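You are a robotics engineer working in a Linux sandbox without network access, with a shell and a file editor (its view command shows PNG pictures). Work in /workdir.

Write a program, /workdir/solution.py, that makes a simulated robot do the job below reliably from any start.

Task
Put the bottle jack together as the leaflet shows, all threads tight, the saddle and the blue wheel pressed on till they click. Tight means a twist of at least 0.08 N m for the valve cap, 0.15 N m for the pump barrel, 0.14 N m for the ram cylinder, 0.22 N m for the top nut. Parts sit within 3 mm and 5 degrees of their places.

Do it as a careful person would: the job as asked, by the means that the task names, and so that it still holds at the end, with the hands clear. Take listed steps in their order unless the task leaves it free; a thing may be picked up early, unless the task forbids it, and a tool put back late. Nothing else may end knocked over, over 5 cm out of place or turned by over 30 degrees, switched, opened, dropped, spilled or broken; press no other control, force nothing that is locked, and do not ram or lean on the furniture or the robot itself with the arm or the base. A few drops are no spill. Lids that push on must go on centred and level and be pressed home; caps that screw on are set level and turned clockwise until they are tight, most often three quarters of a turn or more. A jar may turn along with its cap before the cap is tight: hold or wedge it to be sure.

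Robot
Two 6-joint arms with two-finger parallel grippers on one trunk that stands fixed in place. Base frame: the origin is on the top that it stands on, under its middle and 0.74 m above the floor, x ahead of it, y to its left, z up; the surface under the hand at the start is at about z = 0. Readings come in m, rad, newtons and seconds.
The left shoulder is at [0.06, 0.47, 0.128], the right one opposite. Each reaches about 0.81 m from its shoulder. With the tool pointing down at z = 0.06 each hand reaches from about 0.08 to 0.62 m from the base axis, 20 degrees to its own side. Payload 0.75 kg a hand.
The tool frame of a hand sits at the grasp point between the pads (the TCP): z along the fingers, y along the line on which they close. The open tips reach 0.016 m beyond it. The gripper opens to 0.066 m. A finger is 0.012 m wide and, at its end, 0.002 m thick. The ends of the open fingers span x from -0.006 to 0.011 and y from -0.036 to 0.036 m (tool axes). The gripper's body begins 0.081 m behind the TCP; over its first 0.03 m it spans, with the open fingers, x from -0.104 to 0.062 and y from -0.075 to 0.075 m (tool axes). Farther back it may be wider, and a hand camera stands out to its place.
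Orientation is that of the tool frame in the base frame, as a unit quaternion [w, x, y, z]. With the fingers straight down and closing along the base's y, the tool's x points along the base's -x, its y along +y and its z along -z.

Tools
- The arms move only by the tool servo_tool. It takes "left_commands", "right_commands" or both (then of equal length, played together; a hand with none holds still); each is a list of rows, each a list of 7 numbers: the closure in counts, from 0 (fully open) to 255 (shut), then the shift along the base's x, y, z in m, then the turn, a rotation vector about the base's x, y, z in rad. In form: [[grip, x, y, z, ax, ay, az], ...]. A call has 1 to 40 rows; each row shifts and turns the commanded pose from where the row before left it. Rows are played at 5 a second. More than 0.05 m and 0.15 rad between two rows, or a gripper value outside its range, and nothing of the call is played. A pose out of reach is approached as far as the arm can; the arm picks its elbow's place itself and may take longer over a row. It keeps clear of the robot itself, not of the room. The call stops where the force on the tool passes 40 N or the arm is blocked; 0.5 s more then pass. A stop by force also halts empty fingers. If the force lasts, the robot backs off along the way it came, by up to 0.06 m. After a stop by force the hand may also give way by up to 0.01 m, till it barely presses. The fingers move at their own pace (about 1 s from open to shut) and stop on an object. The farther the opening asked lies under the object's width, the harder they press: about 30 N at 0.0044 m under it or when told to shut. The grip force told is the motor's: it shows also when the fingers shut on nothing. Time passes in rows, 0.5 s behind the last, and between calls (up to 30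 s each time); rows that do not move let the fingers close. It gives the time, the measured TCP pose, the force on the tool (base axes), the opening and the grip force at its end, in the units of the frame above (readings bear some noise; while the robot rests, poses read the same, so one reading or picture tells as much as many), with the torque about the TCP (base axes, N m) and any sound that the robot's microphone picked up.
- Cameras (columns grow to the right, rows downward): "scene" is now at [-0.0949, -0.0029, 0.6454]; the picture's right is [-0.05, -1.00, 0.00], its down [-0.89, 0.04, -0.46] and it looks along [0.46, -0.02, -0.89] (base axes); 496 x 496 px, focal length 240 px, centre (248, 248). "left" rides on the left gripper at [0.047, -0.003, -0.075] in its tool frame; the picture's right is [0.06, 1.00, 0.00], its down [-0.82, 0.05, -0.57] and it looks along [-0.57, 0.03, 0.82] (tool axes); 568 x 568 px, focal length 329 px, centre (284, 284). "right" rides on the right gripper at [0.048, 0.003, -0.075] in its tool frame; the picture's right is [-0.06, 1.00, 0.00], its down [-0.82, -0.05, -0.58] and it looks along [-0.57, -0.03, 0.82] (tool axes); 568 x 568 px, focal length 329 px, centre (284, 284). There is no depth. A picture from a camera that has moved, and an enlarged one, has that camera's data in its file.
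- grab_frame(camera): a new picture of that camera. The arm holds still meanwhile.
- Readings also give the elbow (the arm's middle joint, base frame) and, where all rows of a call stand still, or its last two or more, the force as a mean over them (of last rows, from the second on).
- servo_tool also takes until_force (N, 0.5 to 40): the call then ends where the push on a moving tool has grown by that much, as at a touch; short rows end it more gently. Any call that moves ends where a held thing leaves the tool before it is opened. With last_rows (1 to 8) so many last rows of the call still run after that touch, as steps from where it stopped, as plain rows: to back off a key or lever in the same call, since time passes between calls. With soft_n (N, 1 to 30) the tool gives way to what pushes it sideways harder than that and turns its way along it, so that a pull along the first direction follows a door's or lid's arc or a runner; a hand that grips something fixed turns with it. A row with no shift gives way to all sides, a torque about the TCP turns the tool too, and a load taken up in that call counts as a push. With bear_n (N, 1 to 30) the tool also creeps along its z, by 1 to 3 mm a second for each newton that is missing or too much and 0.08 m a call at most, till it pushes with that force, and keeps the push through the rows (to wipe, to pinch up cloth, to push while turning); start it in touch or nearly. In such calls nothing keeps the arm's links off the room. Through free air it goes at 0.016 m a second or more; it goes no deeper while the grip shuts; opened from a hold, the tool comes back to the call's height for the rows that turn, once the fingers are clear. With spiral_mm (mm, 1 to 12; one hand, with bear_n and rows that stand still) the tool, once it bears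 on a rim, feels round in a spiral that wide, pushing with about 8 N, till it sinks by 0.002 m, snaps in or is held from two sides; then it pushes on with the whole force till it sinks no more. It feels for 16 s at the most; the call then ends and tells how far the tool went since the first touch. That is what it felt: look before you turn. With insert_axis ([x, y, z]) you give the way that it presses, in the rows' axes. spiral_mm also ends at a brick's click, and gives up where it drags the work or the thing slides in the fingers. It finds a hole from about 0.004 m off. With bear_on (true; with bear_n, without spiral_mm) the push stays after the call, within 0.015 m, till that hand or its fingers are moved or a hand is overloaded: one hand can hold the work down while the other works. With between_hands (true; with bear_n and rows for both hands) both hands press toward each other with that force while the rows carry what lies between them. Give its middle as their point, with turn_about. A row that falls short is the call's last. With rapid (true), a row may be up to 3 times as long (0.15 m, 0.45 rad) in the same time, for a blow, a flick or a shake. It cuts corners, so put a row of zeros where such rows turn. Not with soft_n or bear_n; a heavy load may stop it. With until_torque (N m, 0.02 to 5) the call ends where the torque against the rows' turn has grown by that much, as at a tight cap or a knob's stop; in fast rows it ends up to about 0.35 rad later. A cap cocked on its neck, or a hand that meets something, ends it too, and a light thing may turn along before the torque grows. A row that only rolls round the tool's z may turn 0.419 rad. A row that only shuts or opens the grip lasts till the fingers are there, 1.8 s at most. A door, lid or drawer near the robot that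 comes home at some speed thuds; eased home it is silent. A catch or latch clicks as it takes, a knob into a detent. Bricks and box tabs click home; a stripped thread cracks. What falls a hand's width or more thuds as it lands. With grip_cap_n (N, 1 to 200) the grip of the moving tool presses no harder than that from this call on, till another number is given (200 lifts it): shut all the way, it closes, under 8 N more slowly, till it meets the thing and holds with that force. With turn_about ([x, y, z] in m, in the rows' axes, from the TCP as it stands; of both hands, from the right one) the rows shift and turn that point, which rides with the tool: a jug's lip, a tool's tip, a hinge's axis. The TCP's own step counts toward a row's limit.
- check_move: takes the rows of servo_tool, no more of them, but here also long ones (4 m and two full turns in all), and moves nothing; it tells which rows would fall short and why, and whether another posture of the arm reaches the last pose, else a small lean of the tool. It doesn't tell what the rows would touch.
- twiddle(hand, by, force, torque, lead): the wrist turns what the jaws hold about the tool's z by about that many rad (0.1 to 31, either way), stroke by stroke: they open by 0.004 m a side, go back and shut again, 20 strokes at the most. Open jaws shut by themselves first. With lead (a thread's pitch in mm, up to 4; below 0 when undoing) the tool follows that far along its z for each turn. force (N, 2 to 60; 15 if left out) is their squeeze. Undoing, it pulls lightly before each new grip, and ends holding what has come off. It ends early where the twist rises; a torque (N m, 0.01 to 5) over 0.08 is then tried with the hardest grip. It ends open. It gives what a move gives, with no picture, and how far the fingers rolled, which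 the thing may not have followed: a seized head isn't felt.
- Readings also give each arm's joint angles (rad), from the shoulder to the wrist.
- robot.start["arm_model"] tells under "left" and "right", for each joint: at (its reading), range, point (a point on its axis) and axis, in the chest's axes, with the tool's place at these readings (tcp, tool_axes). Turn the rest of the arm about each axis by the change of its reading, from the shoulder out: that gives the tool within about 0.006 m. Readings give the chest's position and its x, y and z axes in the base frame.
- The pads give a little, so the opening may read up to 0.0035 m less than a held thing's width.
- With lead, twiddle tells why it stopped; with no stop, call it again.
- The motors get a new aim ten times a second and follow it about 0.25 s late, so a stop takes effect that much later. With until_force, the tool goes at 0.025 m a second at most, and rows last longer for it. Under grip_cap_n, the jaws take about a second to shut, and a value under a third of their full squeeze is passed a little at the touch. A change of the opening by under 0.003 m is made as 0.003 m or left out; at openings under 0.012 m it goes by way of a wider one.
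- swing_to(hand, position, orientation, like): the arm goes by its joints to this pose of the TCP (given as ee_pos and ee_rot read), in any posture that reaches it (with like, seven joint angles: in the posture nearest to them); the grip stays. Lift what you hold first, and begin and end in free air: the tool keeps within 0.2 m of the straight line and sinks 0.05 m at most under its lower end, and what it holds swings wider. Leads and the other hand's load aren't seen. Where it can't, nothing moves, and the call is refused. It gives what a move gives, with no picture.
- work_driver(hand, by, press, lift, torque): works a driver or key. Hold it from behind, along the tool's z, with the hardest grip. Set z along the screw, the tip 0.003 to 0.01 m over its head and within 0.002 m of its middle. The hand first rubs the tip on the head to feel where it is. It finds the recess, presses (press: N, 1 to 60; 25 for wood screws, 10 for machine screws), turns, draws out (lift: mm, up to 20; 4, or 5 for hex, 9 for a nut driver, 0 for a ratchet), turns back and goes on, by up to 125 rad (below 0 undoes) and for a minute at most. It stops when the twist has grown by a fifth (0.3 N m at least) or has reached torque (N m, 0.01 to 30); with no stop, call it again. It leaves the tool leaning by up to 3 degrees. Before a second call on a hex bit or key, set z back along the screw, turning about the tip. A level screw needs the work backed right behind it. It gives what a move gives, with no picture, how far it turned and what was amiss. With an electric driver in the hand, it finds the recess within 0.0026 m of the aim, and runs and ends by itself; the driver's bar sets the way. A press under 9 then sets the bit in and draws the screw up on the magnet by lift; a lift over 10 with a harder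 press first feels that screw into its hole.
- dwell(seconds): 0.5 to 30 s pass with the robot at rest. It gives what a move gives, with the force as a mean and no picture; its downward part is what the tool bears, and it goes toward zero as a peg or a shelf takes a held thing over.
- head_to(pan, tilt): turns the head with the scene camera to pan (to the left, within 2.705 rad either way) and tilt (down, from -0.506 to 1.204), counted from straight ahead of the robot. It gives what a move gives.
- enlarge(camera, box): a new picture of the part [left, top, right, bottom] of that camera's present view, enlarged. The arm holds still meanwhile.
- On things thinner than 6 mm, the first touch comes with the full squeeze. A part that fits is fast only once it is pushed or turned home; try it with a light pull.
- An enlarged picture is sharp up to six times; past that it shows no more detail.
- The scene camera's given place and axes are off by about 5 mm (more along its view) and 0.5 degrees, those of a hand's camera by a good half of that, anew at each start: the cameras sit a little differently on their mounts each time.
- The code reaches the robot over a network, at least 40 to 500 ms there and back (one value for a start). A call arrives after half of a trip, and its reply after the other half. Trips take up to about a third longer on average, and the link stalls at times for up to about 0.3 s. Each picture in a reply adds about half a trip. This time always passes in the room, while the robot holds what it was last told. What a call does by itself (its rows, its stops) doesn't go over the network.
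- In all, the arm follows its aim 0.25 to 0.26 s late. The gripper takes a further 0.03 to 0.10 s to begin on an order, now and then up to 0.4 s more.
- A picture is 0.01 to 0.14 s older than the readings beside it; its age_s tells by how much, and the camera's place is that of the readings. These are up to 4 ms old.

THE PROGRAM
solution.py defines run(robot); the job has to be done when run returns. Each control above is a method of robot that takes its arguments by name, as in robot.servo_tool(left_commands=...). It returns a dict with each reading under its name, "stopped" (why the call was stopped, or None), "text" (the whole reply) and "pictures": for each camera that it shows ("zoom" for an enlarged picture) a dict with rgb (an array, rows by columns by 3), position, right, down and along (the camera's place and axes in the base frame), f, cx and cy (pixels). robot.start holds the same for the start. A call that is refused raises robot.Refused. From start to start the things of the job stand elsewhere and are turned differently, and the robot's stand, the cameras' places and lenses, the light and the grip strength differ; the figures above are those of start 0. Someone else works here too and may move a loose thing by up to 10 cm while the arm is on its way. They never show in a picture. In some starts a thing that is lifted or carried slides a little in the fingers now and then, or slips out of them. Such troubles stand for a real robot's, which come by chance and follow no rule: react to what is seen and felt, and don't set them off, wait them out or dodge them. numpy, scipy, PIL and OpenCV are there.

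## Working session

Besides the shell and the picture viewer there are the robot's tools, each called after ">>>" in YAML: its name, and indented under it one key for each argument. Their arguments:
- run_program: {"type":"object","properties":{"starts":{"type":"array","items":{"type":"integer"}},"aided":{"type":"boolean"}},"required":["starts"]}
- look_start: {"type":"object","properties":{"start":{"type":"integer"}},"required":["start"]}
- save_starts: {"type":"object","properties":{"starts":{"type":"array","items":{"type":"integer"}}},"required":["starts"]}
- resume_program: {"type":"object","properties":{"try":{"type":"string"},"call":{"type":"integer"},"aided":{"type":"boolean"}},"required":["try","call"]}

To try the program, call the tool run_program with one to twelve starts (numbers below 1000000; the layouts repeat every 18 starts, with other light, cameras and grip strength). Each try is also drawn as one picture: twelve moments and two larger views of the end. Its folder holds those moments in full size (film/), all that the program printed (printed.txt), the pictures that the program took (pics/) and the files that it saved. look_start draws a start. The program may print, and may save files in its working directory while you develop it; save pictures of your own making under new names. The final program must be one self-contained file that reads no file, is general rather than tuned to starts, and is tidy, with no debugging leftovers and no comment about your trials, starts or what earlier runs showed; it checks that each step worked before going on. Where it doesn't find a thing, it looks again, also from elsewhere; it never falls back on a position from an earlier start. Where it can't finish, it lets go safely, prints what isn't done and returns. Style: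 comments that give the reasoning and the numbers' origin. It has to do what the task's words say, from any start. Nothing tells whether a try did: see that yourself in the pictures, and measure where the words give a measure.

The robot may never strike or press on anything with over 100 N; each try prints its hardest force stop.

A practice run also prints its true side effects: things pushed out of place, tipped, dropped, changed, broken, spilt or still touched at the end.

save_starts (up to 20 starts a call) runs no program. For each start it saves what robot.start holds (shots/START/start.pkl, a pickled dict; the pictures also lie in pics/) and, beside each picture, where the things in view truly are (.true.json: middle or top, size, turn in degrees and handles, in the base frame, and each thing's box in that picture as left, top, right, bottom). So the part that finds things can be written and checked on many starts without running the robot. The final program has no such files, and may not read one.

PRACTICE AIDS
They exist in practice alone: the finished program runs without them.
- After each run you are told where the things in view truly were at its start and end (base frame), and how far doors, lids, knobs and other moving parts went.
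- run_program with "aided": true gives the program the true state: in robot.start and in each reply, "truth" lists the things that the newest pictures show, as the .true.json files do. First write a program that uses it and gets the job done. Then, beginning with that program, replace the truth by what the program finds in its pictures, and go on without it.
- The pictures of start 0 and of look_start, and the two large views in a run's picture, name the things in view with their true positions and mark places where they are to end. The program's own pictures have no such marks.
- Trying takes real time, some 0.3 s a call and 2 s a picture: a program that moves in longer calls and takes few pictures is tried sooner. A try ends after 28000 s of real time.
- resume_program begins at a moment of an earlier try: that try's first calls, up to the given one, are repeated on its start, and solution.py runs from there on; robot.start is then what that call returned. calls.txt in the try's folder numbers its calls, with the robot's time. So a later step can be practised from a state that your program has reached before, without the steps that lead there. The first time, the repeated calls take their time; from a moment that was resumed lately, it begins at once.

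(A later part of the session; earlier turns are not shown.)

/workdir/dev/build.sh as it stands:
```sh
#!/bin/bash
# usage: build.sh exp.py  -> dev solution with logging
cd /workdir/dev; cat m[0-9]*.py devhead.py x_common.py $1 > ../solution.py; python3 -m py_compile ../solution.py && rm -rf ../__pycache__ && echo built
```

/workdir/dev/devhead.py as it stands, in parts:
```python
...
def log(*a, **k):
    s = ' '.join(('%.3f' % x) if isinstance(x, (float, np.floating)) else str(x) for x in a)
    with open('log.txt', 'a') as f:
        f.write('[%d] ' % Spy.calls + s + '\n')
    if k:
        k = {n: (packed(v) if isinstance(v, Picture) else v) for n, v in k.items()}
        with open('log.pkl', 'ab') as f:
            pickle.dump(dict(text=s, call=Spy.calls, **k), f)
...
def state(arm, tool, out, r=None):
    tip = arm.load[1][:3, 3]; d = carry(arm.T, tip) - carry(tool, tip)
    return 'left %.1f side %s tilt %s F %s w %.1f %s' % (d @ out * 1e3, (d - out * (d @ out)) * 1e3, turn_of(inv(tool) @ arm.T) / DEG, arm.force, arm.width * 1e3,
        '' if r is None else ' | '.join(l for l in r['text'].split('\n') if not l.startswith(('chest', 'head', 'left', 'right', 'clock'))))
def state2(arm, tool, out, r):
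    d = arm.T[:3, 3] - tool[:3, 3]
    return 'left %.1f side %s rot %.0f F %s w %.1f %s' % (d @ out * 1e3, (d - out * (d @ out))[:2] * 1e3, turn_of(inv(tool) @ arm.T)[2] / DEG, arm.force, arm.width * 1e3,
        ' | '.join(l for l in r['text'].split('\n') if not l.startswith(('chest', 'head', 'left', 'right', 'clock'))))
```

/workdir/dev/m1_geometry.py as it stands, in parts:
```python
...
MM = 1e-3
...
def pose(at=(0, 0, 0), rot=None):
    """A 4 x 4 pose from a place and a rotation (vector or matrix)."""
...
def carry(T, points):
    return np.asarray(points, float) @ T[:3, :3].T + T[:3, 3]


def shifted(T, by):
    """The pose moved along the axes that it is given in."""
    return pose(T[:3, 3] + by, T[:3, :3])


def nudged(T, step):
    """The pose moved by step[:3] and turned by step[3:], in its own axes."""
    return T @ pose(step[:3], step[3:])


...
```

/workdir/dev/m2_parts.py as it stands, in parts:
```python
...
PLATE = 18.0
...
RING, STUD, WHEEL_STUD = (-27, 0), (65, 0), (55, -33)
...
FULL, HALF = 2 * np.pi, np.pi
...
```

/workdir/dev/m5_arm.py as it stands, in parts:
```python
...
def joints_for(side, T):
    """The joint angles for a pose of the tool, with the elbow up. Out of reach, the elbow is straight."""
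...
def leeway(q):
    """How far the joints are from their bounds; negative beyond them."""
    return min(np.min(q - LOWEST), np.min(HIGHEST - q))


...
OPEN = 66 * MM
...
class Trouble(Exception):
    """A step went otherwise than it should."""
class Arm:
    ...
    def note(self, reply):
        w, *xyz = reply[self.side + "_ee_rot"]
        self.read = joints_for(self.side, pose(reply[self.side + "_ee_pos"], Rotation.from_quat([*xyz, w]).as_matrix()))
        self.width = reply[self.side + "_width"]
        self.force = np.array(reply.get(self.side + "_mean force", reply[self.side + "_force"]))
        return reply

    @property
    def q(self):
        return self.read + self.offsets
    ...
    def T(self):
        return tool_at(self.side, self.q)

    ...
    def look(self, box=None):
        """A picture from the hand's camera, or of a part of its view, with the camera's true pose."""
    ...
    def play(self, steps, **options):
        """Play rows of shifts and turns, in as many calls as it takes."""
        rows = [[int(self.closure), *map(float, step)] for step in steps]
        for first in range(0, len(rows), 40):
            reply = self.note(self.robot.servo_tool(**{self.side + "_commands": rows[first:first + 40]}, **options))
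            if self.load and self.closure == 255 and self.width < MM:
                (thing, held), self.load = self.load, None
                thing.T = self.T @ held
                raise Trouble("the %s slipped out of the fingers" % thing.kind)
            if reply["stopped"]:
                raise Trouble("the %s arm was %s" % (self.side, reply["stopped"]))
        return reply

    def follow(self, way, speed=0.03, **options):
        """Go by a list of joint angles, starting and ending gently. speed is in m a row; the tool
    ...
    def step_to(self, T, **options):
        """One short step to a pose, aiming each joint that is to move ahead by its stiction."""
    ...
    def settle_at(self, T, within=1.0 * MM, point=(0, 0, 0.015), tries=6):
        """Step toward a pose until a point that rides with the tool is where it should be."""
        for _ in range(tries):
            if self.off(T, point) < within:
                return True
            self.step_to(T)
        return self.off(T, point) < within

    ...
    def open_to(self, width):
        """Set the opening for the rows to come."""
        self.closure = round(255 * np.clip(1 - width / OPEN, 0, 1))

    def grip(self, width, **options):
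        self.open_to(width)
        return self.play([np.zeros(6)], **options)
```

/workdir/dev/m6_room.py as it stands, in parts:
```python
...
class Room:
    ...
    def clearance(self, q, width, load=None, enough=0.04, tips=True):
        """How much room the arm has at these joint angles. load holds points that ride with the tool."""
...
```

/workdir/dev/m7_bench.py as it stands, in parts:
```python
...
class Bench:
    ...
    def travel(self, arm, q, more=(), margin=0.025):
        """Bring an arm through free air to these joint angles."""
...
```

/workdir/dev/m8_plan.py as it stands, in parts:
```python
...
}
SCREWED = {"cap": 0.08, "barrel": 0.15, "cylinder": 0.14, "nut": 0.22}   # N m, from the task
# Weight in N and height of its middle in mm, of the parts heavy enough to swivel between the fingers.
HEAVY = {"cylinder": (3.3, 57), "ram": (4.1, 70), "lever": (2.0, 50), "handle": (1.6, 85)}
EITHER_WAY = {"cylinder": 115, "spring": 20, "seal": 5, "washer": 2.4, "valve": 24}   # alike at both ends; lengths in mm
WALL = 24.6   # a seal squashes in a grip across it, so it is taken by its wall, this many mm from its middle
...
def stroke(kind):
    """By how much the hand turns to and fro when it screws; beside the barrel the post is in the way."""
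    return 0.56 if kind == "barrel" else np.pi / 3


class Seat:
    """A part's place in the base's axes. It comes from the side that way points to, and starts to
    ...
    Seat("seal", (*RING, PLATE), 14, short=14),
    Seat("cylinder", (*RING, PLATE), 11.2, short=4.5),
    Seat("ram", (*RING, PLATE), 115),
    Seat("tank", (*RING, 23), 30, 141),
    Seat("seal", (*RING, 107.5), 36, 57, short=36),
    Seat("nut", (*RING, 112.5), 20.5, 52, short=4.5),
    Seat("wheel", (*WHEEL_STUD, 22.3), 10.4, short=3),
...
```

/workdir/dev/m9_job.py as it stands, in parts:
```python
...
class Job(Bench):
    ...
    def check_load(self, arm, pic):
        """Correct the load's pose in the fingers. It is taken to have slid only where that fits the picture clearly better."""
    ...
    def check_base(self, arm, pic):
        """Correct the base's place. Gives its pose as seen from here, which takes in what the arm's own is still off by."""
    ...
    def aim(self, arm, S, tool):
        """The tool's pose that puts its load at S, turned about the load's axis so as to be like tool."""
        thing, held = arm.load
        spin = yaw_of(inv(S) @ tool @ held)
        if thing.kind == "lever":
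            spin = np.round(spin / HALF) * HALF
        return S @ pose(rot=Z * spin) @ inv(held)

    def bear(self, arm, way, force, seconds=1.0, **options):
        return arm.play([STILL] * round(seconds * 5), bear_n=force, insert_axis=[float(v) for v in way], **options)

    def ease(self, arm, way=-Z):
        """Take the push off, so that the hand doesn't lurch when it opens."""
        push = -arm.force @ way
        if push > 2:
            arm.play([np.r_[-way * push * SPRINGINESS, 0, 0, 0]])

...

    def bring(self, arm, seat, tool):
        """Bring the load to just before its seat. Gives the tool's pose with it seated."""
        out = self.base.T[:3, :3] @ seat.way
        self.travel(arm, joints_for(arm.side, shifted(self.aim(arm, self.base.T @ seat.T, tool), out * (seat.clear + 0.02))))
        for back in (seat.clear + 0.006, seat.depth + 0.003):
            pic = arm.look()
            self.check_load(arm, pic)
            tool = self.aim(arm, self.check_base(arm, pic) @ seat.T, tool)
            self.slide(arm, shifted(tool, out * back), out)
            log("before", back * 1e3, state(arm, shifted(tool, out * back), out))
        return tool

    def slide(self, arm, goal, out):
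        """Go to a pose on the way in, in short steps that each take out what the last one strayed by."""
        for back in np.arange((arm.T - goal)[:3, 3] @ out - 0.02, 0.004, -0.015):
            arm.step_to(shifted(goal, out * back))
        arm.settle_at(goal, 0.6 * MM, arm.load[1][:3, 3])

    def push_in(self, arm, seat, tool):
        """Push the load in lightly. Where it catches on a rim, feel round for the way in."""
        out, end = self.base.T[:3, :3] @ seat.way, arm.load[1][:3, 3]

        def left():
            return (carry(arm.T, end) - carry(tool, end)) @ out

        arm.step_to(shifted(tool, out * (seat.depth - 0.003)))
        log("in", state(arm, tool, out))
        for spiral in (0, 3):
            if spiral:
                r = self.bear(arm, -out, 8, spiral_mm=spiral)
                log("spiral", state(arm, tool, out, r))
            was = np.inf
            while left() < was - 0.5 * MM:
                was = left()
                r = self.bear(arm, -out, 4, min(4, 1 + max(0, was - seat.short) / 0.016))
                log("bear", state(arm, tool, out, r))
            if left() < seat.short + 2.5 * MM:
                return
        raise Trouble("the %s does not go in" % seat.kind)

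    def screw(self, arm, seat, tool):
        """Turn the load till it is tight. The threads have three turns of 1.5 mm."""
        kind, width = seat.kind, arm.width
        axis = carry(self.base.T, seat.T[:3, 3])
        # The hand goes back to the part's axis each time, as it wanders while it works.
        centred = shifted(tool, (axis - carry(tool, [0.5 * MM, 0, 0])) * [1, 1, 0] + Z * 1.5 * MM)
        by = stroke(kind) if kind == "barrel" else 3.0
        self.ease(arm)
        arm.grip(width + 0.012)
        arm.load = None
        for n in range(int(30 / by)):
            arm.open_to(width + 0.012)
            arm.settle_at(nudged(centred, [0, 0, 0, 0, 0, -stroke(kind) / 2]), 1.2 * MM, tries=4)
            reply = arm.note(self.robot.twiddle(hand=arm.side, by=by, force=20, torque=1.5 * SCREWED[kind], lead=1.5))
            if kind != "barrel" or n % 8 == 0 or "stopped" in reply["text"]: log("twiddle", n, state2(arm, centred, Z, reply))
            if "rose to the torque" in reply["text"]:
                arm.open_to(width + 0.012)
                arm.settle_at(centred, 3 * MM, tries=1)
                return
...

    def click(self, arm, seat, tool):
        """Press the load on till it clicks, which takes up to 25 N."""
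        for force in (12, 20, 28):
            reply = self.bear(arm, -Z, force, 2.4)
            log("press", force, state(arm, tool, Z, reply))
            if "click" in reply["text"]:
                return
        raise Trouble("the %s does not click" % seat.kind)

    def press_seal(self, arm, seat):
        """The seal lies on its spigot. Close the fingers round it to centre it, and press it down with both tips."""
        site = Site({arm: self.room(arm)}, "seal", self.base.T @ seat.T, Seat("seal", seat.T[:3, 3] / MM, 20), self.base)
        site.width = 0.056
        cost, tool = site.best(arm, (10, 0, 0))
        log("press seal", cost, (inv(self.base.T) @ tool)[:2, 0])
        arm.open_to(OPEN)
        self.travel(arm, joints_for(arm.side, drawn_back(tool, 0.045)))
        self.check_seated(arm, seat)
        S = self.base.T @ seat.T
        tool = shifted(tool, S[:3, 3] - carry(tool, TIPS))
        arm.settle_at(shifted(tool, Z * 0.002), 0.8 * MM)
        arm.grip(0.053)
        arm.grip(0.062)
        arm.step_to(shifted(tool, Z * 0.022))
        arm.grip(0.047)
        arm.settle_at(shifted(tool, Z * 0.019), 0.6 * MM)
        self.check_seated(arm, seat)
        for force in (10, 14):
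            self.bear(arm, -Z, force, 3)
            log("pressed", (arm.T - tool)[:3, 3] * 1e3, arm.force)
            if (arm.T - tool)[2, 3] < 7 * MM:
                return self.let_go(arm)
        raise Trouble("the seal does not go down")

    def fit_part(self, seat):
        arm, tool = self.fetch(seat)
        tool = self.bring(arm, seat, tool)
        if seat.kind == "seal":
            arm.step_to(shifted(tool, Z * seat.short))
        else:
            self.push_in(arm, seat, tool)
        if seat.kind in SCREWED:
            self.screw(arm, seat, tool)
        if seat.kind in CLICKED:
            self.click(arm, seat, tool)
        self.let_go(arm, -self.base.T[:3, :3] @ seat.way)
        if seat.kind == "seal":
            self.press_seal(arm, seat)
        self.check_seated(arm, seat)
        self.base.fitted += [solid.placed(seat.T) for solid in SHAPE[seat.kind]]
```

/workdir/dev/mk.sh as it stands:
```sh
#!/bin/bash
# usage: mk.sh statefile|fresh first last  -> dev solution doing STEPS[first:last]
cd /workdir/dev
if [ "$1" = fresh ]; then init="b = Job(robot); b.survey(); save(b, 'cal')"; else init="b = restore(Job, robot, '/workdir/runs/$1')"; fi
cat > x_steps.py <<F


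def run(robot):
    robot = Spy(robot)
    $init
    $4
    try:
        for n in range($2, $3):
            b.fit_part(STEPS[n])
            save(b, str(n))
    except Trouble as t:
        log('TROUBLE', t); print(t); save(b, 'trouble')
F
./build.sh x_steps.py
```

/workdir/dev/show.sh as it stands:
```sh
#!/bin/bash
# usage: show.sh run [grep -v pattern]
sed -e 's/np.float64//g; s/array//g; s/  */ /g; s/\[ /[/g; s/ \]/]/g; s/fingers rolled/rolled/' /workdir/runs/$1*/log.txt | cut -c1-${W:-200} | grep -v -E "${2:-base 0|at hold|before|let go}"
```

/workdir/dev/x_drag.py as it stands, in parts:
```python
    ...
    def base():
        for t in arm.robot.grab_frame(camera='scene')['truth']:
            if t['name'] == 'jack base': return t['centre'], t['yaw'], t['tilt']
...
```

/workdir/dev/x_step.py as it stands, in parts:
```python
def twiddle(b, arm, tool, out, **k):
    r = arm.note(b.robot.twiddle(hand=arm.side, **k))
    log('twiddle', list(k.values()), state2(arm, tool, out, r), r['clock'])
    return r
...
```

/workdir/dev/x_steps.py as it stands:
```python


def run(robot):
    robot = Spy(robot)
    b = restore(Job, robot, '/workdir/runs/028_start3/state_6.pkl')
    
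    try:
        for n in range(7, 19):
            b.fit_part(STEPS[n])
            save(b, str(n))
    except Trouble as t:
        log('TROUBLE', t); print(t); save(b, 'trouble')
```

View /tmp/a.png

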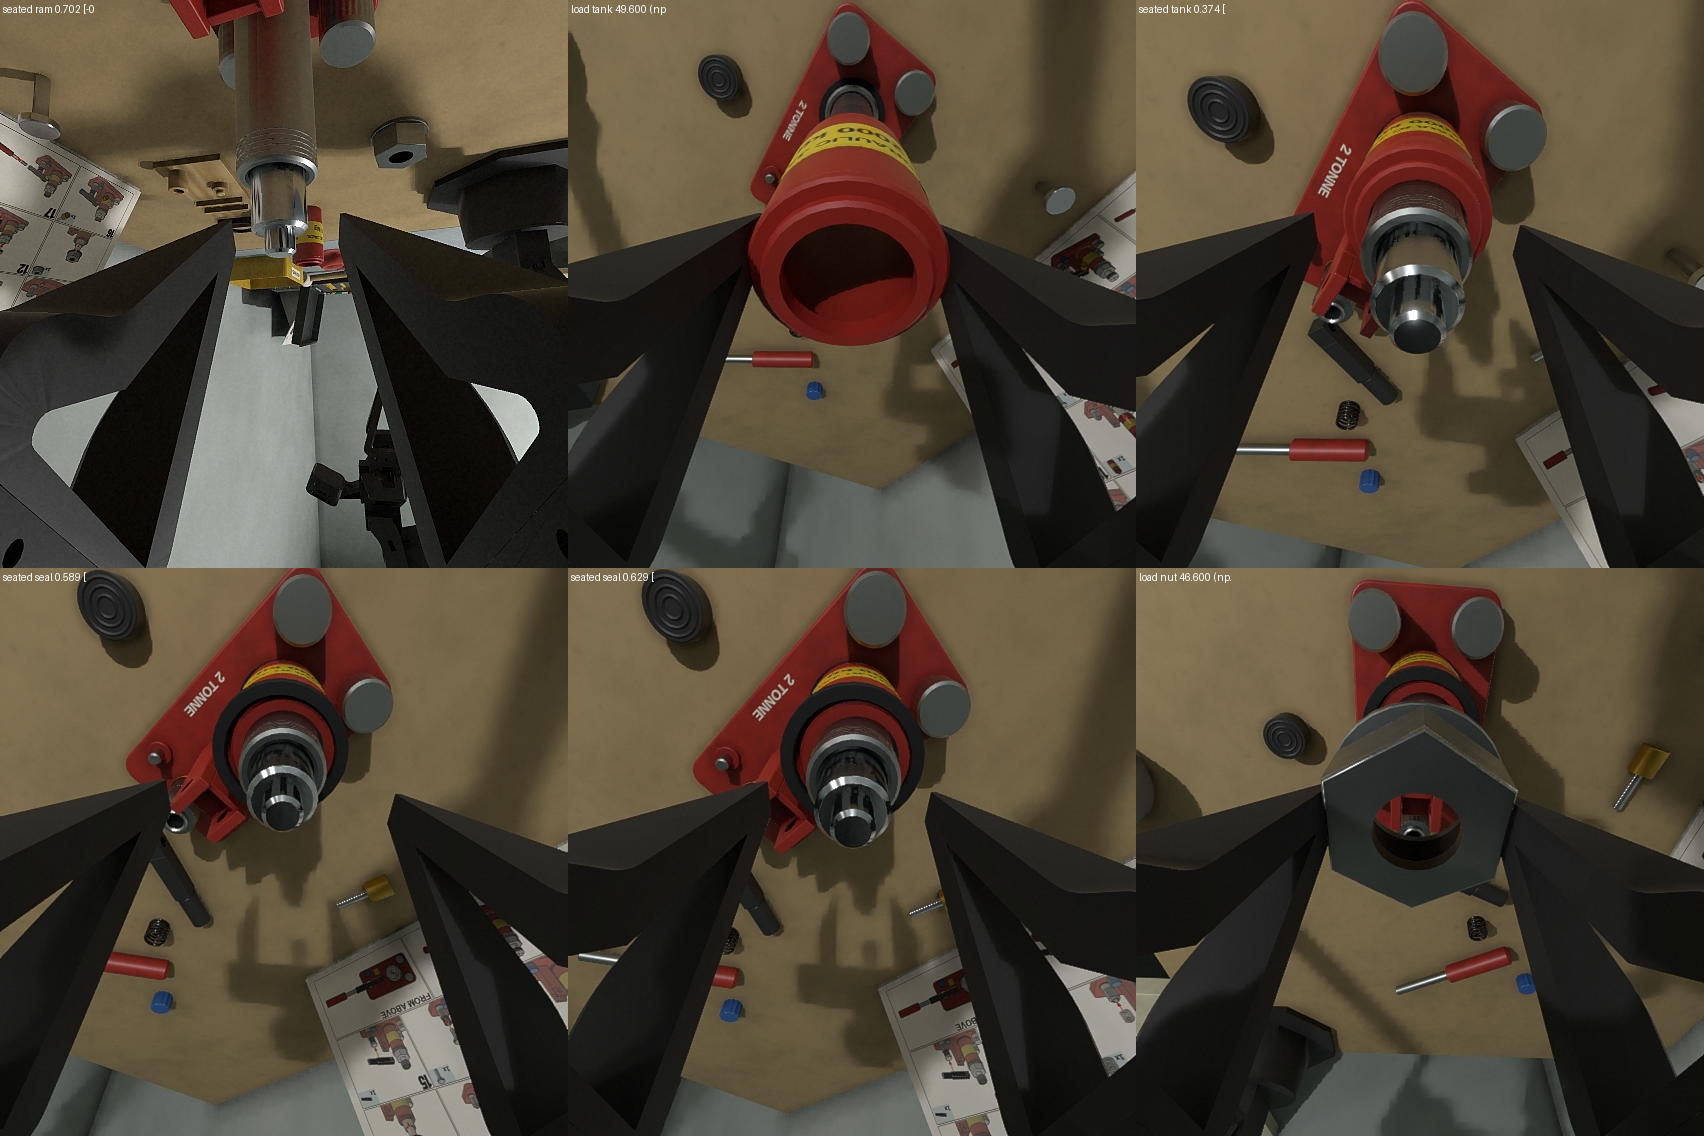

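```bash
cd /workdir/dev; grep -h twiddle ../runs/017_start3/log.txt | sed 's/  */ /g' | cut -c1-130 | head -16; grep -A1 twiddle ../runs/017_start3/replies.txt | sed 's/  */ /g' | cut -c1-100 | grep twid | head -4; grep -h -o "left joints allow.*" ../runs/017_start3/replies.txt | tail -2
```

```text
[120] twiddle [6.28, 20, 0.11199999999999999, 1.5] left -4.0 side [-0.14 2.41] rot 149 F [ 2.19 -2.29 1.77] w 65.5 fingers rolled:
[126] twiddle [6.28, 20, 0.11199999999999999, 1.5] left -4.9 side [2.75 5.02] rot -31 F [1.55 1.78 1.75] w 64.0 fingers rolled: 6.
[132] twiddle [6.28, 20, 0.11199999999999999, 1.5] left -0.9 side [ 2.09 -1.9 ] rot -33 F [-0.28 0.85 0.82] w 65.9 fingers rolled:
[175] twiddle [6.28, 20, 0.11199999999999999, 1.5] left -0.5 side [-3.39 2.85] rot 149 F [ 2.22 -3.37 -0.15] w 65.9 fingers rolled
[181] twiddle [6.28, 20, 0.11199999999999999, 1.5] left -4.7 side [1. 0.31] rot 149 F [-1.35 2.3 0.22] w 65.9 fingers rolled: 6.28
[186] twiddle [6.28, 20, 0.11199999999999999, 1.5] left -4.3 side [-0.11 0.89] rot 98 F [ 0.82 -2.46 -0.15] w 65.5 fingers rolled:
[192] twiddle [6.28, 20, 0.11199999999999999, 1.5] left -4.7 side [0.4 0.5] rot -5 F [ 0.29 -0.33 0.54] w 65.5 fingers rolled: 0.1
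[199] twiddle [1.0, 20, 0.112, 1.5] left -1.9 side [-0.5 0.86] rot -29 F [ 0.16 -0.24 0.68] w 42.9 fingers rolled: 0.0 | strokes: 
[205] twiddle [1.0, 20, 0.16, 1.5] left -2.0 side [-0.19 1.08] rot -28 F [0.06 0.03 0.3 ] w 42.9 fingers rolled: 0.0 | strokes: 2 
[211] twiddle [1.0, 20, 0.24, 1.5] left -1.3 side [-1.23 3.15] rot -11 F [ 1.04 -1.31 0.52] w 42.9 fingers rolled: 0.279 | strokes
[217] twiddle [1.0, 20, 0.32, 1.5] left -1.7 side [0.37 3.18] rot 27 F [ 0.09 0.02 -1. ] w 43.3 fingers rolled: 0.995 | strokes: 1
[120] twiddle {'hand': 'left', 'by': 6.28, 'force': 20, 'torque': 0.11199999999999999, 'lead': 1.5}
[126] twiddle {'hand': 'left', 'by': 6.28, 'force': 20, 'torque': 0.11199999999999999, 'lead': 1.5}
[132] twiddle {'hand': 'left', 'by': 6.28, 'force': 20, 'torque': 0.11199999999999999, 'lead': 1.5}
[175] twiddle {'hand': 'left', 'by': 6.28, 'force': 20, 'torque': 0.11199999999999999, 'lead': 1.5}
```

```bash
cd /workdir/dev; python3 - <<'E'
s=open('m9_job.py').read()
old=s[s.index("    def push_in(self"):s.index("    def click(self")]
new='''    def push_in(self, arm, seat, tool):
        """Push the load in lightly. Where it catches on a rim, feel round for the way in. Gives how far it is short of its seat."""
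        out, end = self.base.T[:3, :3] @ seat.way, arm.load[1][:3, 3]

        def left():
            return (carry(arm.T, end) - carry(tool, end)) @ out

        arm.step_to(shifted(tool, out * (seat.depth - 0.003)))
        log("in", state(arm, tool, out))
        for spiral in (0, 3):
            if spiral:
                r = self.bear(arm, -out, 8, spiral_mm=spiral)
                log("spiral", state(arm, tool, out, r))
            was = np.inf
            while left() < was - 0.5 * MM:
                was = left()
                # A push strays sideways, so a long bore is followed in steps once the part is in it.
                if seat.short + 0.02 < was < seat.depth - 0.008:
                    r = arm.step_to(shifted(tool, out * (was - 0.012)))
                else:
                    r = self.bear(arm, -out, 4, 1 + np.clip(was - seat.short, 0, 0.016) / 0.016)
                log("bear", state(arm, tool, out, r))
            if left() < seat.short + 2.5 * MM:
                return left()
        raise Trouble("the %s does not go in" % seat.kind)

    def free_roll(self, arm, tool, width):
        """How far the open hand can roll back and forth from that pose, within its range and without touching."""
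        room, q, roll = self.room(arm), joints_for(arm.side, tool), np.eye(6)[5]

        def free(angle):
            return leeway(q + roll * angle) > 0 and room.clearance(q + roll * angle, width, enough=0.005, tips=False) > 2 * MM

        return [max([0, *itertools.takewhile(free, sign * np.arange(0.04, HALF, 0.04))], key=abs) for sign in (-1, 1)]

    def screw(self, arm, seat, tool):
        """Turn the load till it is tight, in single strokes as long as there is room for."""
        kind, width = seat.kind, min(OPEN, arm.width + (0.018 if seat.kind == "nut" else 0.012))
        torque, pitch = SCREWED[kind]
        # The hand goes back to the part's axis each time, as it wanders while it works.
        centred = shifted(tool, (carry(self.base.T, seat.T[:3, 3]) - carry(tool, [0.5 * MM, 0, 0])) * [1, 1, 0])
        back, forth = self.free_roll(arm, centred, width)
        back, forth = min(back, -stroke(kind) / 2), max(forth, stroke(kind) / 2)
        by = min(forth - back, HALF)
        if kind == "nut":   # the fingers must come back onto its flats
            back = np.ceil(back / stroke(kind)) * stroke(kind)
            by = max(1, min(forth - back, HALF + 0.01) // stroke(kind)) * stroke(kind)
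        else:
            back = np.clip(-by / 2, back, forth - by)
        log("strokes", back, forth, by)
        self.ease(arm)
        arm.grip(width)
        arm.load, turned, stops = None, 0, 0
        while turned < 1.6 * FULL * seat.short / (pitch * MM):
            start = nudged(centred, [0, 0, min(0, turned / FULL * pitch * MM - seat.short), 0, 0, back])
            arm.open_to(width)
            if by > 1:
                arm.follow([np.r_[arm.q[:5], joints_for(arm.side, start)[5]]], speed=0.08, rapid=True)
            arm.settle_at(start, 1.5 * MM, tries=4)
            reply = arm.note(self.robot.twiddle(hand=arm.side, by=float(by), force=20, torque=1.5 * torque, lead=pitch))
            if by > 1 or int(turned / by) % 8 == 0 or "stopped" in reply["text"]: log("twiddle", turned, state2(arm, centred, Z, reply))
            rolled = reply["fingers rolled"]
            turned += rolled
            if kind == "nut":
                back = (back + rolled + stroke(kind) / 2) % stroke(kind) - stroke(kind) / 2 if rolled < by - 0.1 else back
            # One stop might be a rub; two in a row are the end of the thread.
            stops = stops + 1 if "rose to the torque" in reply["text"] else 0
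            if stops >= 2 and rolled < 0.3:
                arm.open_to(width)
                return
        raise Trouble("the %s does not get tight" % kind)

'''
s=s.replace(old,new)
open('m9_job.py','w').write(s)
s=open('m8_plan.py').read()
s=s.replace('''SCREWED = {"cap": 0.08, "barrel": 0.15, "cylinder": 0.14, "nut": 0.22}   # N m, from the task''','''# The twist that the task asks for in N m, and the thread's pitch in mm.
SCREWED = {"cap": (0.08, 1.5), "barrel": (0.15, 1.5), "cylinder": (0.14, 2), "nut": (0.22, 2)}''')
s=s.replace('Seat("cylinder", (*RING, PLATE), 11.2, short=4.5)','Seat("cylinder", (*RING, PLATE), 11.2, short=6)')
s=s.replace('Seat("seal", (*RING, 107.5), 36, 57, short=36)','Seat("seal", (*RING, 109), 34.5, 55.5, short=34.5)')
s=s.replace('Seat("nut", (*RING, 112.5), 20.5, 52, short=4.5)','Seat("nut", (*RING, 114.5), 18.5, 50, short=8)')
s=s.replace('EITHER_WAY = {"cylinder": 115, ','EITHER_WAY = {')
open('m8_plan.py','w').write(s)
E
grep -o "rolled[^|]*" ../runs/034_start3/replies.txt | head -2; grep -n "rolled" x_*.py | head -3; ./mk.sh 034_start3/state_10.pkl 11 19 "log('keys', list(robot.start))"
```

```text
rolled: 3.002 
rolled: 3.002 
built
```

```bash
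cd /workdir/dev; python3 - <<'E'
s=open('m9_job.py').read()
old=s[s.index("        back, forth = self.free_roll(arm, centred, width)"):s.index("            # One stop might be a rub")]
new='''        low, high = self.free_roll(arm, centred, width)
        low, high = min(low, -stroke(kind) / 2), max(high, stroke(kind) / 2)
        low = max(low, min(-HALF / 2, high - HALF) - 0.6 * (kind == "nut"))
        flats = FULL / 6 if kind == "nut" else 0.01   # the fingers must come back onto the nut's flats
        log("strokes", low, high)
        self.ease(arm)
        arm.grip(width)
        arm.load, turned, stops = None, 0, 0
        while turned < 1.6 * FULL * seat.short / (pitch * MM):
            back = low + (turned - low) % flats
            by = max(1, min(high - back, HALF + 0.001) // flats) * flats
            start = nudged(centred, [0, 0, min(0, turned / FULL * pitch * MM - seat.short), 0, 0, back])
            arm.open_to(width)
            if by > 1:
                arm.follow([np.r_[arm.q[:5], joints_for(arm.side, start)[5]]], speed=0.08, rapid=True)
            arm.settle_at(start, 1.5 * MM, tries=4)
            reply = arm.note(self.robot.twiddle(hand=arm.side, by=float(by), force=20, torque=1.5 * torque, lead=pitch))
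            if by > 1 or int(turned / by) % 8 == 0 or "stopped" in reply["text"]: log("twiddle", turned, state2(arm, centred, Z, reply))
            rolled = reply["fingers rolled"]
            turned += rolled
'''
s=s.replace(old,new)
open('m9_job.py','w').write(s)
E
./mk.sh 034_start3/state_10.pkl 11 19
```

```text
built
```

>>> resume_program:
  try: "034_start3"
  call: 766
  aided: true

```text
start 3: the program ran to its end; ended at 1896 s after 106 calls; force stops 0; side effects: jack release is still touched; picture: runs/035_start3/film.png
truly, at the start (base frame, m): jack base middle [0.279, 0.058, 0.051], turned -90.0 degrees; check valve middle [0.366, 0.176, 0.012], turned -30.0 degrees; copper washer middle [0.428, 0.322, 0.017], turned -96.0 degrees; return spring middle [0.36, -0.166, 0.01], turned -20.0 degrees; pump plunger middle [0.474, 0.128, 0.021], turned -127.0 degrees; tank seal middle [0.461, 0.458, 0.019], turned -96.0 degrees; tank seal middle [0.452, 0.378, 0.019], turned -96.0 degrees; jack ram middle [0.52, -0.152, 0.073], turned -67.0 degrees; oil tank middle [0.351, 0.475, 0.045], turned -175.0 degrees; pump lever middle [0.332, -0.095, 0.009], turned -26.0 degrees; pivot pin middle [0.462, 0.024, 0.01], turned 169.0 degrees; jack handle middle [0.338, -0.255, 0.011], turned 33.0 degrees; valve cap middle [0.312, 0.394, 0.013], turned 166.0 degrees; valve cap middle [0.265, 0.199, 0.013], turned 84.0 degrees; pump barrel middle [0.449, -0.07, 0.013], turned -138.0 degrees; ram cylinder middle [0.118, 0.239, 0.015], turned 104.0 degrees
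truly, at the end (base frame, m): jack base middle [0.28, 0.054, 0.051], turned -90.0 degrees; copper washer middle [0.279, -0.01, 0.019], turned 28.0 degrees; pump plunger middle [0.474, 0.128, 0.021], turned -127.0 degrees; tank seal middle [0.28, 0.081, 0.111], turned -55.0 degrees; tank seal middle [0.281, 0.08, 0.02], turned -92.0 degrees; jack ram middle [0.28, 0.081, 0.091], turned -21.0 degrees; oil tank middle [0.28, 0.082, 0.068], turned 124.0 degrees; pump lever middle [0.332, -0.095, 0.009], turned -26.0 degrees; pivot pin middle [0.462, 0.024, 0.01], turned 169.0 degrees; jack handle middle [0.338, -0.255, 0.011], turned 33.0 degrees; valve cap middle [0.251, 0.121, 0.036], turned 61.0 degrees; valve cap middle [0.309, 0.121, 0.036], turned 61.0 degrees; pump barrel middle [0.28, -0.011, 0.041], turned 88.0 degrees; ram cylinder middle [0.28, 0.081, 0.076], turned 40.0 degrees; top nut middle [0.28, 0.081, 0.127], turned -179.0 degrees; jack saddle middle [0.177, 0.043, 0.008], turned -84.0 degrees
the wheel does not click
```

```bash
cd /workdir/dev; W=220 ./show.sh 035 "base 0|at hold|let go"; tail -8 ../runs/035_start3/replies.txt | cut -c1-400
```

```text
[766] plan nut 0.062 left tilts [0, 0] to [281.52 83.89 114.5] cam [-1. 0.] hold [0. -0. 14.]
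[768] refind nut 0.896 [-5.15 -1.31 -0.] 0.980
[774] gripped 46.600 [-0.43 -0.34 -0.26 1.26 -2.86 0.88]
[779] load nut 46.600 ((0.7), ([0.37, -0.42, 0.36, -0.08, 0.2 , -0.01])) ((0.7), ([0.4 , -0.5 , 0.37, -0.2 , 0.53, 0.05]))
[785] before 56.000 left 0.1 side [0.49 0.27 0.] tilt [-0.03 -0.02 0.24] F [0.7 -1.7 -3.] w 46.6 
[786] load nut 46.600 ((0.69), ([-0.02, -0.09, 0.02, -0.06, 0.19, 0.02])) ((0.7), ([-0.04, -0.13, 0.03, -0.23, 0.55, 0.16]))
[793] before 21.500 left 0.0 side [-0.36 -0.01 0.] tilt [0.03 -0.26 -0.08] F [-1.9 2.5 -3.1] w 46.6 
[794] in left 14.7 side [-0.32 1.77 0.] tilt [0.02 0.07 -0.24] F [2.5 -2.4 -0.2] w 46.6 
[795] bear left 7.7 side [-0.04 1.52 0.] tilt [-0.22 -0.17 -0.24] F [1.39 -1.65 4.35] w 46.6 
[796] bear left 7.7 side [-0.04 1.62 0.] tilt [-0.22 -0.17 -0.24] F [1.11 -1.07 3.63] w 46.6 
[796] strokes -2.171 2.360
[800] twiddle 0 left 8.0 side [2.39 1.42] rot 60 F [-1.65 2.52 0.04] w 65.9 rolled: 3.142 | strokes: 2
[804] twiddle 3.142 left 6.1 side [1.14 1.62] rot 60 F [-0.36 0.13 -2.77] w 65.9 rolled: 3.142 | strokes: 2
[809] twiddle 6.284 left 5.1 side [1.24 1.53] rot 60 F [0.38 -0.56 -2.52] w 65.9 rolled: 3.142 | strokes: 2
[815] twiddle 9.426 left 5.5 side [2.26 0.13] rot 60 F [0.53 -1.24 -1.97] w 65.9 rolled: 3.142 | strokes: 2
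[821] twiddle 12.568 left 3.7 side [1.53 1.44] rot 60 F [-0.83 0.87 -0.9] w 65.9 rolled: 3.142 | strokes: 2
[825] twiddle 15.710 left 2.5 side [1.24 1.05] rot 60 F [-0.89 1.94 -3.21] w 65.9 rolled: 3.142 | strokes: 2
[830] twiddle 18.852 left 1.6 side [1.62 1.96] rot 60 F [1.54 -2.16 -1.93] w 65.9 rolled: 3.142 | strokes: 2
[836] twiddle 21.994 left 1.0 side [2.31 1.76] rot 60 F [-1.12 2.21 -3.] w 65.9 rolled: 3.142 | strokes: 2
[841] twiddle 25.136 left 0.1 side [0.05 0.84] rot -102 F [-0.74 1.53 -0.5] w 65.9 rolled: 0.122 | strokes: 2 | stopped: the twist at the wrist rose to the torque asked for
[843] twiddle 25.258 left 0.2 side [0.15 0.94] rot -94 F [-0.55 1.6 -0.57] w 64.0 rolled: 0.262 | strokes: 2 | stopped: the twist at the wrist rose to the torque asked for
[846] seated nut 0.432 [0.07 -0.74 1.37 0.37 0.05 -3.07] [([-27.0, 0.0, 127.0], 0, -179.0)]
[846] saved 11
[846] plan wheel 0.276 right tilts [15, 15] to [248.9 1.69 22.3] cam [0.25 -0.93] hold [-0. 0. 11.5]
[849] refind wheel 0.926 [8.36 7.17 -0.] -1.552
[854] gripped 23.700 [0.53 0.46 0.14 -2.03 4.15 -2.95]
[859] load wheel 23.700 ((0.64), ([0.36, -0.04, 0.09, 0.01, 0.02, -0.])) ((0.62), ([0.45, -0.03, -0.02, 0.07, 0.38, -0.02]))
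[865] before 16.400 left -3.4 side [0.25 -0.32 0.] tilt [-0.16 0.12 -0.29] F [2.3 8.5 0.1] w 23.7 
[866] load wheel 23.700 ((0.63), ([0.12, -0. , -0.11, 0.01, 0.02, -0.])) ((0.61), ([0.21, 0.03, -0.35, 0.14, 0.36, -0.04]))
[866] before 13.400 left 0.3 side [-0.06 -0.26 0.] tilt [-0.12 0.15 -0.3] F [2.3 8.5 0.1] w 23.7 
[867] in left 7.1 side [-0.17 -0.74 0.] tilt [-0.34 -0.07 -0.23] F [0.9 1.4 1.6] w 23.7 
[868] bear left 1.6 side [0.42 0.28 0.] tilt [-0.57 -0.42 -0.39] F [0.69 1.33 5.49] w 23.7 
[869] bear left 1.6 side [0.24 0.04 0.] tilt [-0.46 -0.4 -0.4] F [0.11 0.13 7.58] w 23.7 
[870] press 12 left 0.7 side [0.25 -0.12 0.] tilt [-0.47 -0.51 -0.53] F [-1.23 -2.83 12.7] w 23.7 heard: snap
[871] press 20 left 0.5 side [0.35 0.08 0.] tilt [-0.58 -0.74 -0.64] F [-3.43 -7.54 20.82] w 23.7 
[872] press 28 left -3.7 side [2.2 0.64 0.] tilt [-1.3 -1.14 -0.16] F [-4.71 -12.34 27.23] w 23.7 
[872] TROUBLE the wheel does not click
[872] saved trouble
[869] servo_tool {'right_commands': 5, 'bear_n': 4, 'insert_axis': [-0.0, -0.0, -1.0]}
    clock: 1887.0 | right_ee_pos: [0.253, -0.0137, 0.0421] | right_force: [-0.4, 0.1, 5.6] | right_mean force: [0.11, 0.13, 7.58] | right_moment: [0.18, 0.0, 0.05] | right_width: 0.0237 | right_grasp_force: 33.3
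[870] servo_tool {'right_commands': 12, 'bear_n': 12, 'insert_axis': [-0.0, -0.0, -1.0]}
    clock: 1890.0 | right_ee_pos: [0.253, -0.0139, 0.0411] | right_force: [-1.7, -3.9, 12.8] | right_mean force: [-1.23, -2.83, 12.7] | right_moment: [-0.22, 0.06, -0.04] | right_width: 0.0237 | right_grasp_force: 33.0 | heard: snap
[871] servo_tool {'right_commands': 12, 'bear_n': 20, 'insert_axis': [-0.0, -0.0, -1.0]}
    clock: 1893.1 | right_ee_pos: [0.2531, -0.0138, 0.0409] | right_force: [-3.8, -7.4, 20.7] | right_mean force: [-3.43, -7.54, 20.82] | right_moment: [-0.3, 0.05, -0.04] | right_width: 0.0237 | right_grasp_force: 32.9
[872] servo_tool {'right_commands': 12, 'bear_n': 28, 'insert_axis': [-0.0, -0.0, -1.0]}
    clock: 1896.2 | right_ee_pos: [0.2551, -0.0137, 0.0366] | right_force: [-5.0, -14.6, 30.0] | right_mean force: [-4.71, -12.34, 27.23] | right_moment: [-0.51, 0.08, -0.04] | right_width: 0.0237 | right_grasp_force: 32.5
```

```bash
cd /workdir/dev
python3 - <<'E'
s=open('m9_job.py').read()
old=s[s.index("    def click(self"):s.index("    def press_seal(self")]
new='''    def click(self, arm, seat, tool):
        """Press the load on till it clicks, which takes up to 25 N."""
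        for force in (12, 19, 26):
            if not arm.clicked:
                reply = self.bear(arm, -Z, force, 2.4)
                log("press", force, state(arm, tool, Z, reply))
        if not arm.clicked:
            raise Trouble("the %s does not click" % seat.kind)

'''
s=s.replace(old,new)
s=s.replace('''        tool = self.bring(arm, seat, tool)
''','''        tool = self.bring(arm, seat, tool)
        arm.clicked = False
''')
open('m9_job.py','w').write(s)
s=open('m5_arm.py').read()
s=s.replace('''        return reply

    @property
    def q(self):''','''        self.clicked = getattr(self, "clicked", False) or any(sound in reply.get("text", "") for sound in ("snap", "click"))
        return reply

    @property
    def q(self):''')
open('m5_arm.py','w').write(s)
E
./mk.sh 034_start3/state_10.pkl 11 19
```

```text
built
```

>>> resume_program:
  try: "034_start3"
  call: 766
  aided: true

```text
start 3: the program ran to its end; ended at 1930 s after 124 calls; force stops 0; side effects: jack release is still touched; picture: runs/036_start3/film.png
truly, at the start (base frame, m): jack base middle [0.279, 0.058, 0.051], turned -90.0 degrees; check valve middle [0.366, 0.176, 0.012], turned -30.0 degrees; copper washer middle [0.428, 0.322, 0.017], turned -96.0 degrees; return spring middle [0.36, -0.166, 0.01], turned -20.0 degrees; pump plunger middle [0.474, 0.128, 0.021], turned -127.0 degrees; tank seal middle [0.461, 0.458, 0.019], turned -96.0 degrees; tank seal middle [0.452, 0.378, 0.019], turned -96.0 degrees; jack ram middle [0.52, -0.152, 0.073], turned -67.0 degrees; oil tank middle [0.351, 0.475, 0.045], turned -175.0 degrees; pump lever middle [0.332, -0.095, 0.009], turned -26.0 degrees; pivot pin middle [0.462, 0.024, 0.01],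 turned 169.0 degrees; jack handle middle [0.338, -0.255, 0.011], turned 33.0 degrees; valve cap middle [0.312, 0.394, 0.013], turned 166.0 degrees; valve cap middle [0.265, 0.199, 0.013], turned 84.0 degrees; pump barrel middle [0.449, -0.07, 0.013], turned -138.0 degrees; ram cylinder middle [0.118, 0.239, 0.015], turned 104.0 degrees
truly, at the end (base frame, m): jack base middle [0.28, 0.054, 0.051], turned -90.0 degrees; copper washer middle [0.279, -0.011, 0.019], turned 28.0 degrees; pump plunger middle [0.474, 0.128, 0.021], turned -127.0 degrees; tank seal middle [0.28, 0.081, 0.111], turned -55.0 degrees; tank seal middle [0.281, 0.08, 0.02], turned -92.0 degrees; jack ram middle [0.28, 0.081, 0.091], turned -21.0 degrees; oil tank middle [0.281, 0.082, 0.068], turned 124.0 degrees; pump lever middle [0.332, -0.095, 0.009], turned -26.0 degrees; pivot pin middle [0.462, 0.024, 0.01], turned 169.0 degrees; jack handle middle [0.338, -0.255, 0.011], turned 33.0 degrees; valve cap middle [0.251, 0.121, 0.036], turned 61.0 degrees; valve cap middle [0.309, 0.121, 0.036], turned 61.0 degrees; pump barrel middle [0.28, -0.011, 0.041], turned 88.0 degrees; ram cylinder middle [0.28, 0.081, 0.076], turned 40.0 degrees; top nut middle [0.28, 0.081, 0.127], turned -20.0 degrees; jack saddle middle [0.177, 0.043, 0.008], turned -84.0 degrees
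the right arm was stopped in row 5 (right hand): it sank and bears again, or is held from two sides; the commanded pose is now the measured one
```

```bash
cd /workdir/dev; W=220 ./show.sh 036 "base 0|at hold|let go" | tail -32; tail -12 ../runs/036_start3/replies.txt | cut -c1-500
```

```text
[784] before 56.000 left -1.1 side [0.32 0.7 0.] tilt [0.03 0.2 -0.09] F [0.6 -0.5 -3.6] w 46.6 
[785] load nut 46.600 ((0.68), ([-0.03, -0.07, 0.04, -0.06, 0.17, 0.02])) ((0.7), ([-0.13, -0.07, 0.09, -0.35, 0.66, 0.11]))
[790] before 21.500 left 0.3 side [0.35 -0.3 0.] tilt [-0.18 -0.11 -0.08] F [0.3 -1. -0.7] w 46.6 
[791] in left 13.0 side [-0.47 1.42 0.] tilt [-0.02 0.05 -0.08] F [0.5 -0.8 -1.3] w 46.6 
[792] bear left 7.8 side [-0.27 1.65 0.] tilt [-0.1 -0.2 -0.08] F [0.65 -0.86 4.74] w 46.6 
[793] bear left 7.8 side [-0.27 1.65 0.] tilt [-0.1 -0.2 -0.08] F [0.52 -0.63 4.55] w 46.6 
[793] strokes -2.171 2.360
[800] twiddle 0 left 8.7 side [1.39 0.9] rot 60 F [-0.19 0.55 -1.57] w 65.9 rolled: 3.142 | strokes: 2
[804] twiddle 3.142 left 7.3 side [2.16 1.53] rot 60 F [-0.16 0.52 -1.67] w 65.9 rolled: 3.142 | strokes: 2
[809] twiddle 6.284 left 5.7 side [1.68 0.63] rot 60 F [0.05 0.07 -2.64] w 65.9 rolled: 3.142 | strokes: 2
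[815] twiddle 9.426 left 4.1 side [1.95 1.54] rot 60 F [-0.49 0.78 -1.9] w 65.9 rolled: 3.142 | strokes: 2
[819] twiddle 12.568 left 2.2 side [1.35 1.45] rot 60 F [2.3 -3.67 -0.11] w 65.9 rolled: 3.142 | strokes: 2
[824] twiddle 15.710 left 3.1 side [1.06 1.44] rot 60 F [0.69 -0.57 -1.78] w 65.9 rolled: 3.142 | strokes: 2
[830] twiddle 18.852 left 0.4 side [1.66 0.76] rot 60 F [2.13 -3.55 -0.65] w 65.9 rolled: 3.142 | strokes: 2
[835] twiddle 21.994 left 1.5 side [1.59 -0.24] rot 60 F [1.43 -1.64 -2.04] w 65.9 rolled: 3.142 | strokes: 2
[840] twiddle 25.136 left -0.8 side [1.25 1.06] rot 60 F [1.8 -2.9 -0.99] w 65.9 rolled: 3.142 | strokes: 2
[846] twiddle 28.278 left -3.4 side [3.44 0.6] rot -85 F [-0.61 1.09 -0.63] w 65.9 rolled: 0.314 | strokes: 2 | stopped: the twist at the wrist rose to the torque asked for
[850] twiddle 28.592 left -1.5 side [0.26 1.05] rot -76 F [-0.8 1.31 -0.44] w 65.9 rolled: 0.314 | strokes: 2 | stopped: the twist at the wrist rose to the torque asked for
[855] twiddle 28.906 left -1.5 side [2.67 0.18] rot -70 F [0.35 -1.09 0.23] w 65.9 rolled: 0.14 | strokes: 2 | stopped: the twist at the wrist rose to the torque asked for
[858] seated nut 0.740 [-0. -0.41 -0.14 -0.09 -0.18 9.54] [([-27.0, 0.0, 127.0], 0, -20.0)]
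[858] saved 11
[858] plan wheel 0.276 right tilts [15, 15] to [249.04 1.54 22.3] cam [0.25 -0.93] hold [-0. 0. 11.5]
[861] refind wheel 0.911 [8.21 6.87 -0.] 0.991
[871] gripped 23.700 [-0.38 -1.04 -0.39 1.49 -1.81 1.61]
[876] load wheel 23.700 ((0.65), ([0.26, 0.01, 0.13, 0. , 0.01, -0.])) ((0.66), ([0.28, 0.04, 0.12, 0.1 , 0.14, -0.03]))
[883] before 16.400 left -0.3 side [0.27 -0.45 0.] tilt [0.13 -0.05 -0.07] F [-0.4 -1.9 -0.8] w 23.7 
[884] load wheel 23.700 ((0.68), ([0.08, -0.01, -0.07, 0.03, 0.01, -0.01])) ((0.67), ([0.24, 0.07, -0.47, 0.2 , 0.48, -0.05]))
[887] before 13.400 left -0.4 side [-0.23 -0.2 0.] tilt [0.28 0.11 0.11] F [-0.9 -3. -1.7] w 23.7 
[888] in left 10.4 side [-0.26 1.71 0.] tilt [-0.29 -0.28 -0.09] F [-0.7 0.2 11.9] w 23.7 
[889] bear left 9.9 side [-0.34 1.34 0.] tilt [-0.3 -0.4 -0.23] F [0.04 0.84 7.48] w 23.7 
[890] TROUBLE the right arm was stopped in row 5 (right hand): it sank and bears again, or is held from two sides; the commanded pose is now the measured one
[890] saved trouble
[885] servo_tool {'right_commands': 1}
    clock: 1918.9 | right_ee_pos: [0.2523, -0.0134, 0.0551] | right_force: [0.1, 2.5, 2.6] | right_moment: [-0.19, -0.03, -0.02] | right_width: 0.0237 | right_grasp_force: 33.3
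[886] servo_tool {'right_commands': 1}
    clock: 1919.8 | right_ee_pos: [0.2527, -0.014, 0.0539] | right_force: [-2.6, -6.3, -0.4] | right_moment: [0.14, 0.01, 0.03] | right_width: 0.0237 | right_grasp_force: 32.6
[887] servo_tool {'right_commands': 1}
    clock: 1920.6 | right_ee_pos: [0.2531, -0.0136, 0.0545] | right_force: [-0.9, -3.0, -1.7] | right_moment: [0.13, -0.09, 0.02] | right_width: 0.0237 | right_grasp_force: 33.1
[888] servo_tool {'right_commands': 2}
    clock: 1921.7 | right_ee_pos: [0.2532, -0.012, 0.0518] | right_force: [-0.7, 0.2, 11.9] | right_moment: [-0.27, 0.15, -0.04] | right_width: 0.0237 | right_grasp_force: 33.2
[889] servo_tool {'right_commands': 7, 'bear_n': 4, 'insert_axis': [-0.0, -0.0, -0.9999999999999998]}
    clock: 1923.8 | right_ee_pos: [0.2531, -0.0124, 0.0513] | right_force: [-1.1, -2.1, 12.6] | right_mean force: [0.04, 0.84, 7.48] | right_moment: [-0.3, 0.09, -0.01] | right_width: 0.0237 | right_grasp_force: 33.2
[890] servo_tool {'right_commands': 5, 'bear_n': 8, 'insert_axis': [-0.0, -0.0, -0.9999999999999998], 'spiral_mm': 3}
    clock: 1929.7 | right_ee_pos: [0.2536, -0.014, 0.042] | right_force: [-0.7, -2.8, -2.9] | right_mean force: [-1.17, -1.7, 9.22] | right_moment: [0.17, -0.04, 0.05] | right_width: 0.0237 | right_grasp_force: 32.9 | the right tool went since the first touch: [0.0001, -0.0013, -0.0094] | heard: snap | stopped in row 5 (right hand): it sank and bears again, or is held from two sides; the commanded pose is now the measured one
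```

```bash
cd /workdir/dev; python3 - <<'E'
s=open('m9_job.py').read()
old=s[s.index("    def bring(self"):s.index("        for spiral in (0, 3):")]
new='''    def bring(self, arm, seat, tool):
        """Bring the load to just before its seat. Gives the tool's pose with it seated."""
        out = self.base.T[:3, :3] @ seat.way
        self.travel(arm, joints_for(arm.side, shifted(self.aim(arm, self.base.T @ seat.T, tool), out * (seat.clear + 0.024))))
        for back in (seat.clear + 0.012, seat.depth + 0.002):
            pic = arm.look()
            self.check_load(arm, pic)
            tool = self.aim(arm, self.check_base(arm, pic) @ seat.T, tool)
            self.slide(arm, tool, out, back)
        for _ in range(4):
            left, aside = self.miss(arm, tool, out)
            if aside > 0.5 * MM:
                arm.step_to(shifted(tool, out * max(left - 0.5 * MM, seat.depth + 0.7 * MM)))
                log("trim", state(arm, tool, out))
        return tool

    @staticmethod
    def miss(arm, tool, out):
        """How far the load's leading end is from where it is with the tool at that pose: along the way in, and across it."""
        end = arm.load[1][:3, 3]
        off = carry(arm.T, end) - carry(tool, end)
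        return off @ out, np.linalg.norm(np.cross(off, out))

    def slide(self, arm, tool, out, back):
        """Go in till the tool is that far back from a pose. Steps that all go the same way leave the joints' friction
        as it is, so each takes out what the last one strayed by. It ends where the hand doesn't follow."""
        left, stuck = self.miss(arm, tool, out)[0], 0
        while left > back + MM and stuck < 2:
            was = left
            arm.step_to(shifted(tool, out * max(back, left - np.clip(0.4 * (left - back), 0.003, 0.014))))
            left = self.miss(arm, tool, out)[0]
            stuck = stuck + 1 if left > was - 0.7 * MM else 0
            log("slide", state(arm, tool, out))

    def push_in(self, arm, seat, tool):
        """Push the load in lightly. Where it catches on a rim, feel round for the way in. Gives how far it is short of its seat."""
        out = self.base.T[:3, :3] @ seat.way

        def left():
            return self.miss(arm, tool, out)[0]

        self.slide(arm, tool, out, seat.depth - 0.003)
'''
s=s.replace(old,new)
s=s.replace('''                if seat.short + 0.02 < was < seat.depth - 0.008:
                    r = arm.step_to(shifted(tool, out * (was - 0.012)))
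                else:
                    r = self.bear(arm, -out, 4, 1 + np.clip(was - seat.short, 0, 0.016) / 0.016)
''','''                if seat.short + 0.02 < was < seat.depth - 0.008:
                    self.slide(arm, tool, out, seat.short + 0.01)
                r = self.bear(arm, -out, 4, 1 + np.clip(left() - seat.short, 0, 0.016) / 0.016)
''')
s=s.replace('''            if stops >= 2 and rolled < 0.3:''','''            if stops == 2:''')
open('m9_job.py','w').write(s)
s=open('m5_arm.py').read()
s=s.replace('''            if reply["stopped"]:''','''            if reply["stopped"] and "spiral_mm" not in options:''')
open('m5_arm.py','w').write(s)
E
./mk.sh 034_start3/state_10.pkl 11 19
```

```text
built
```

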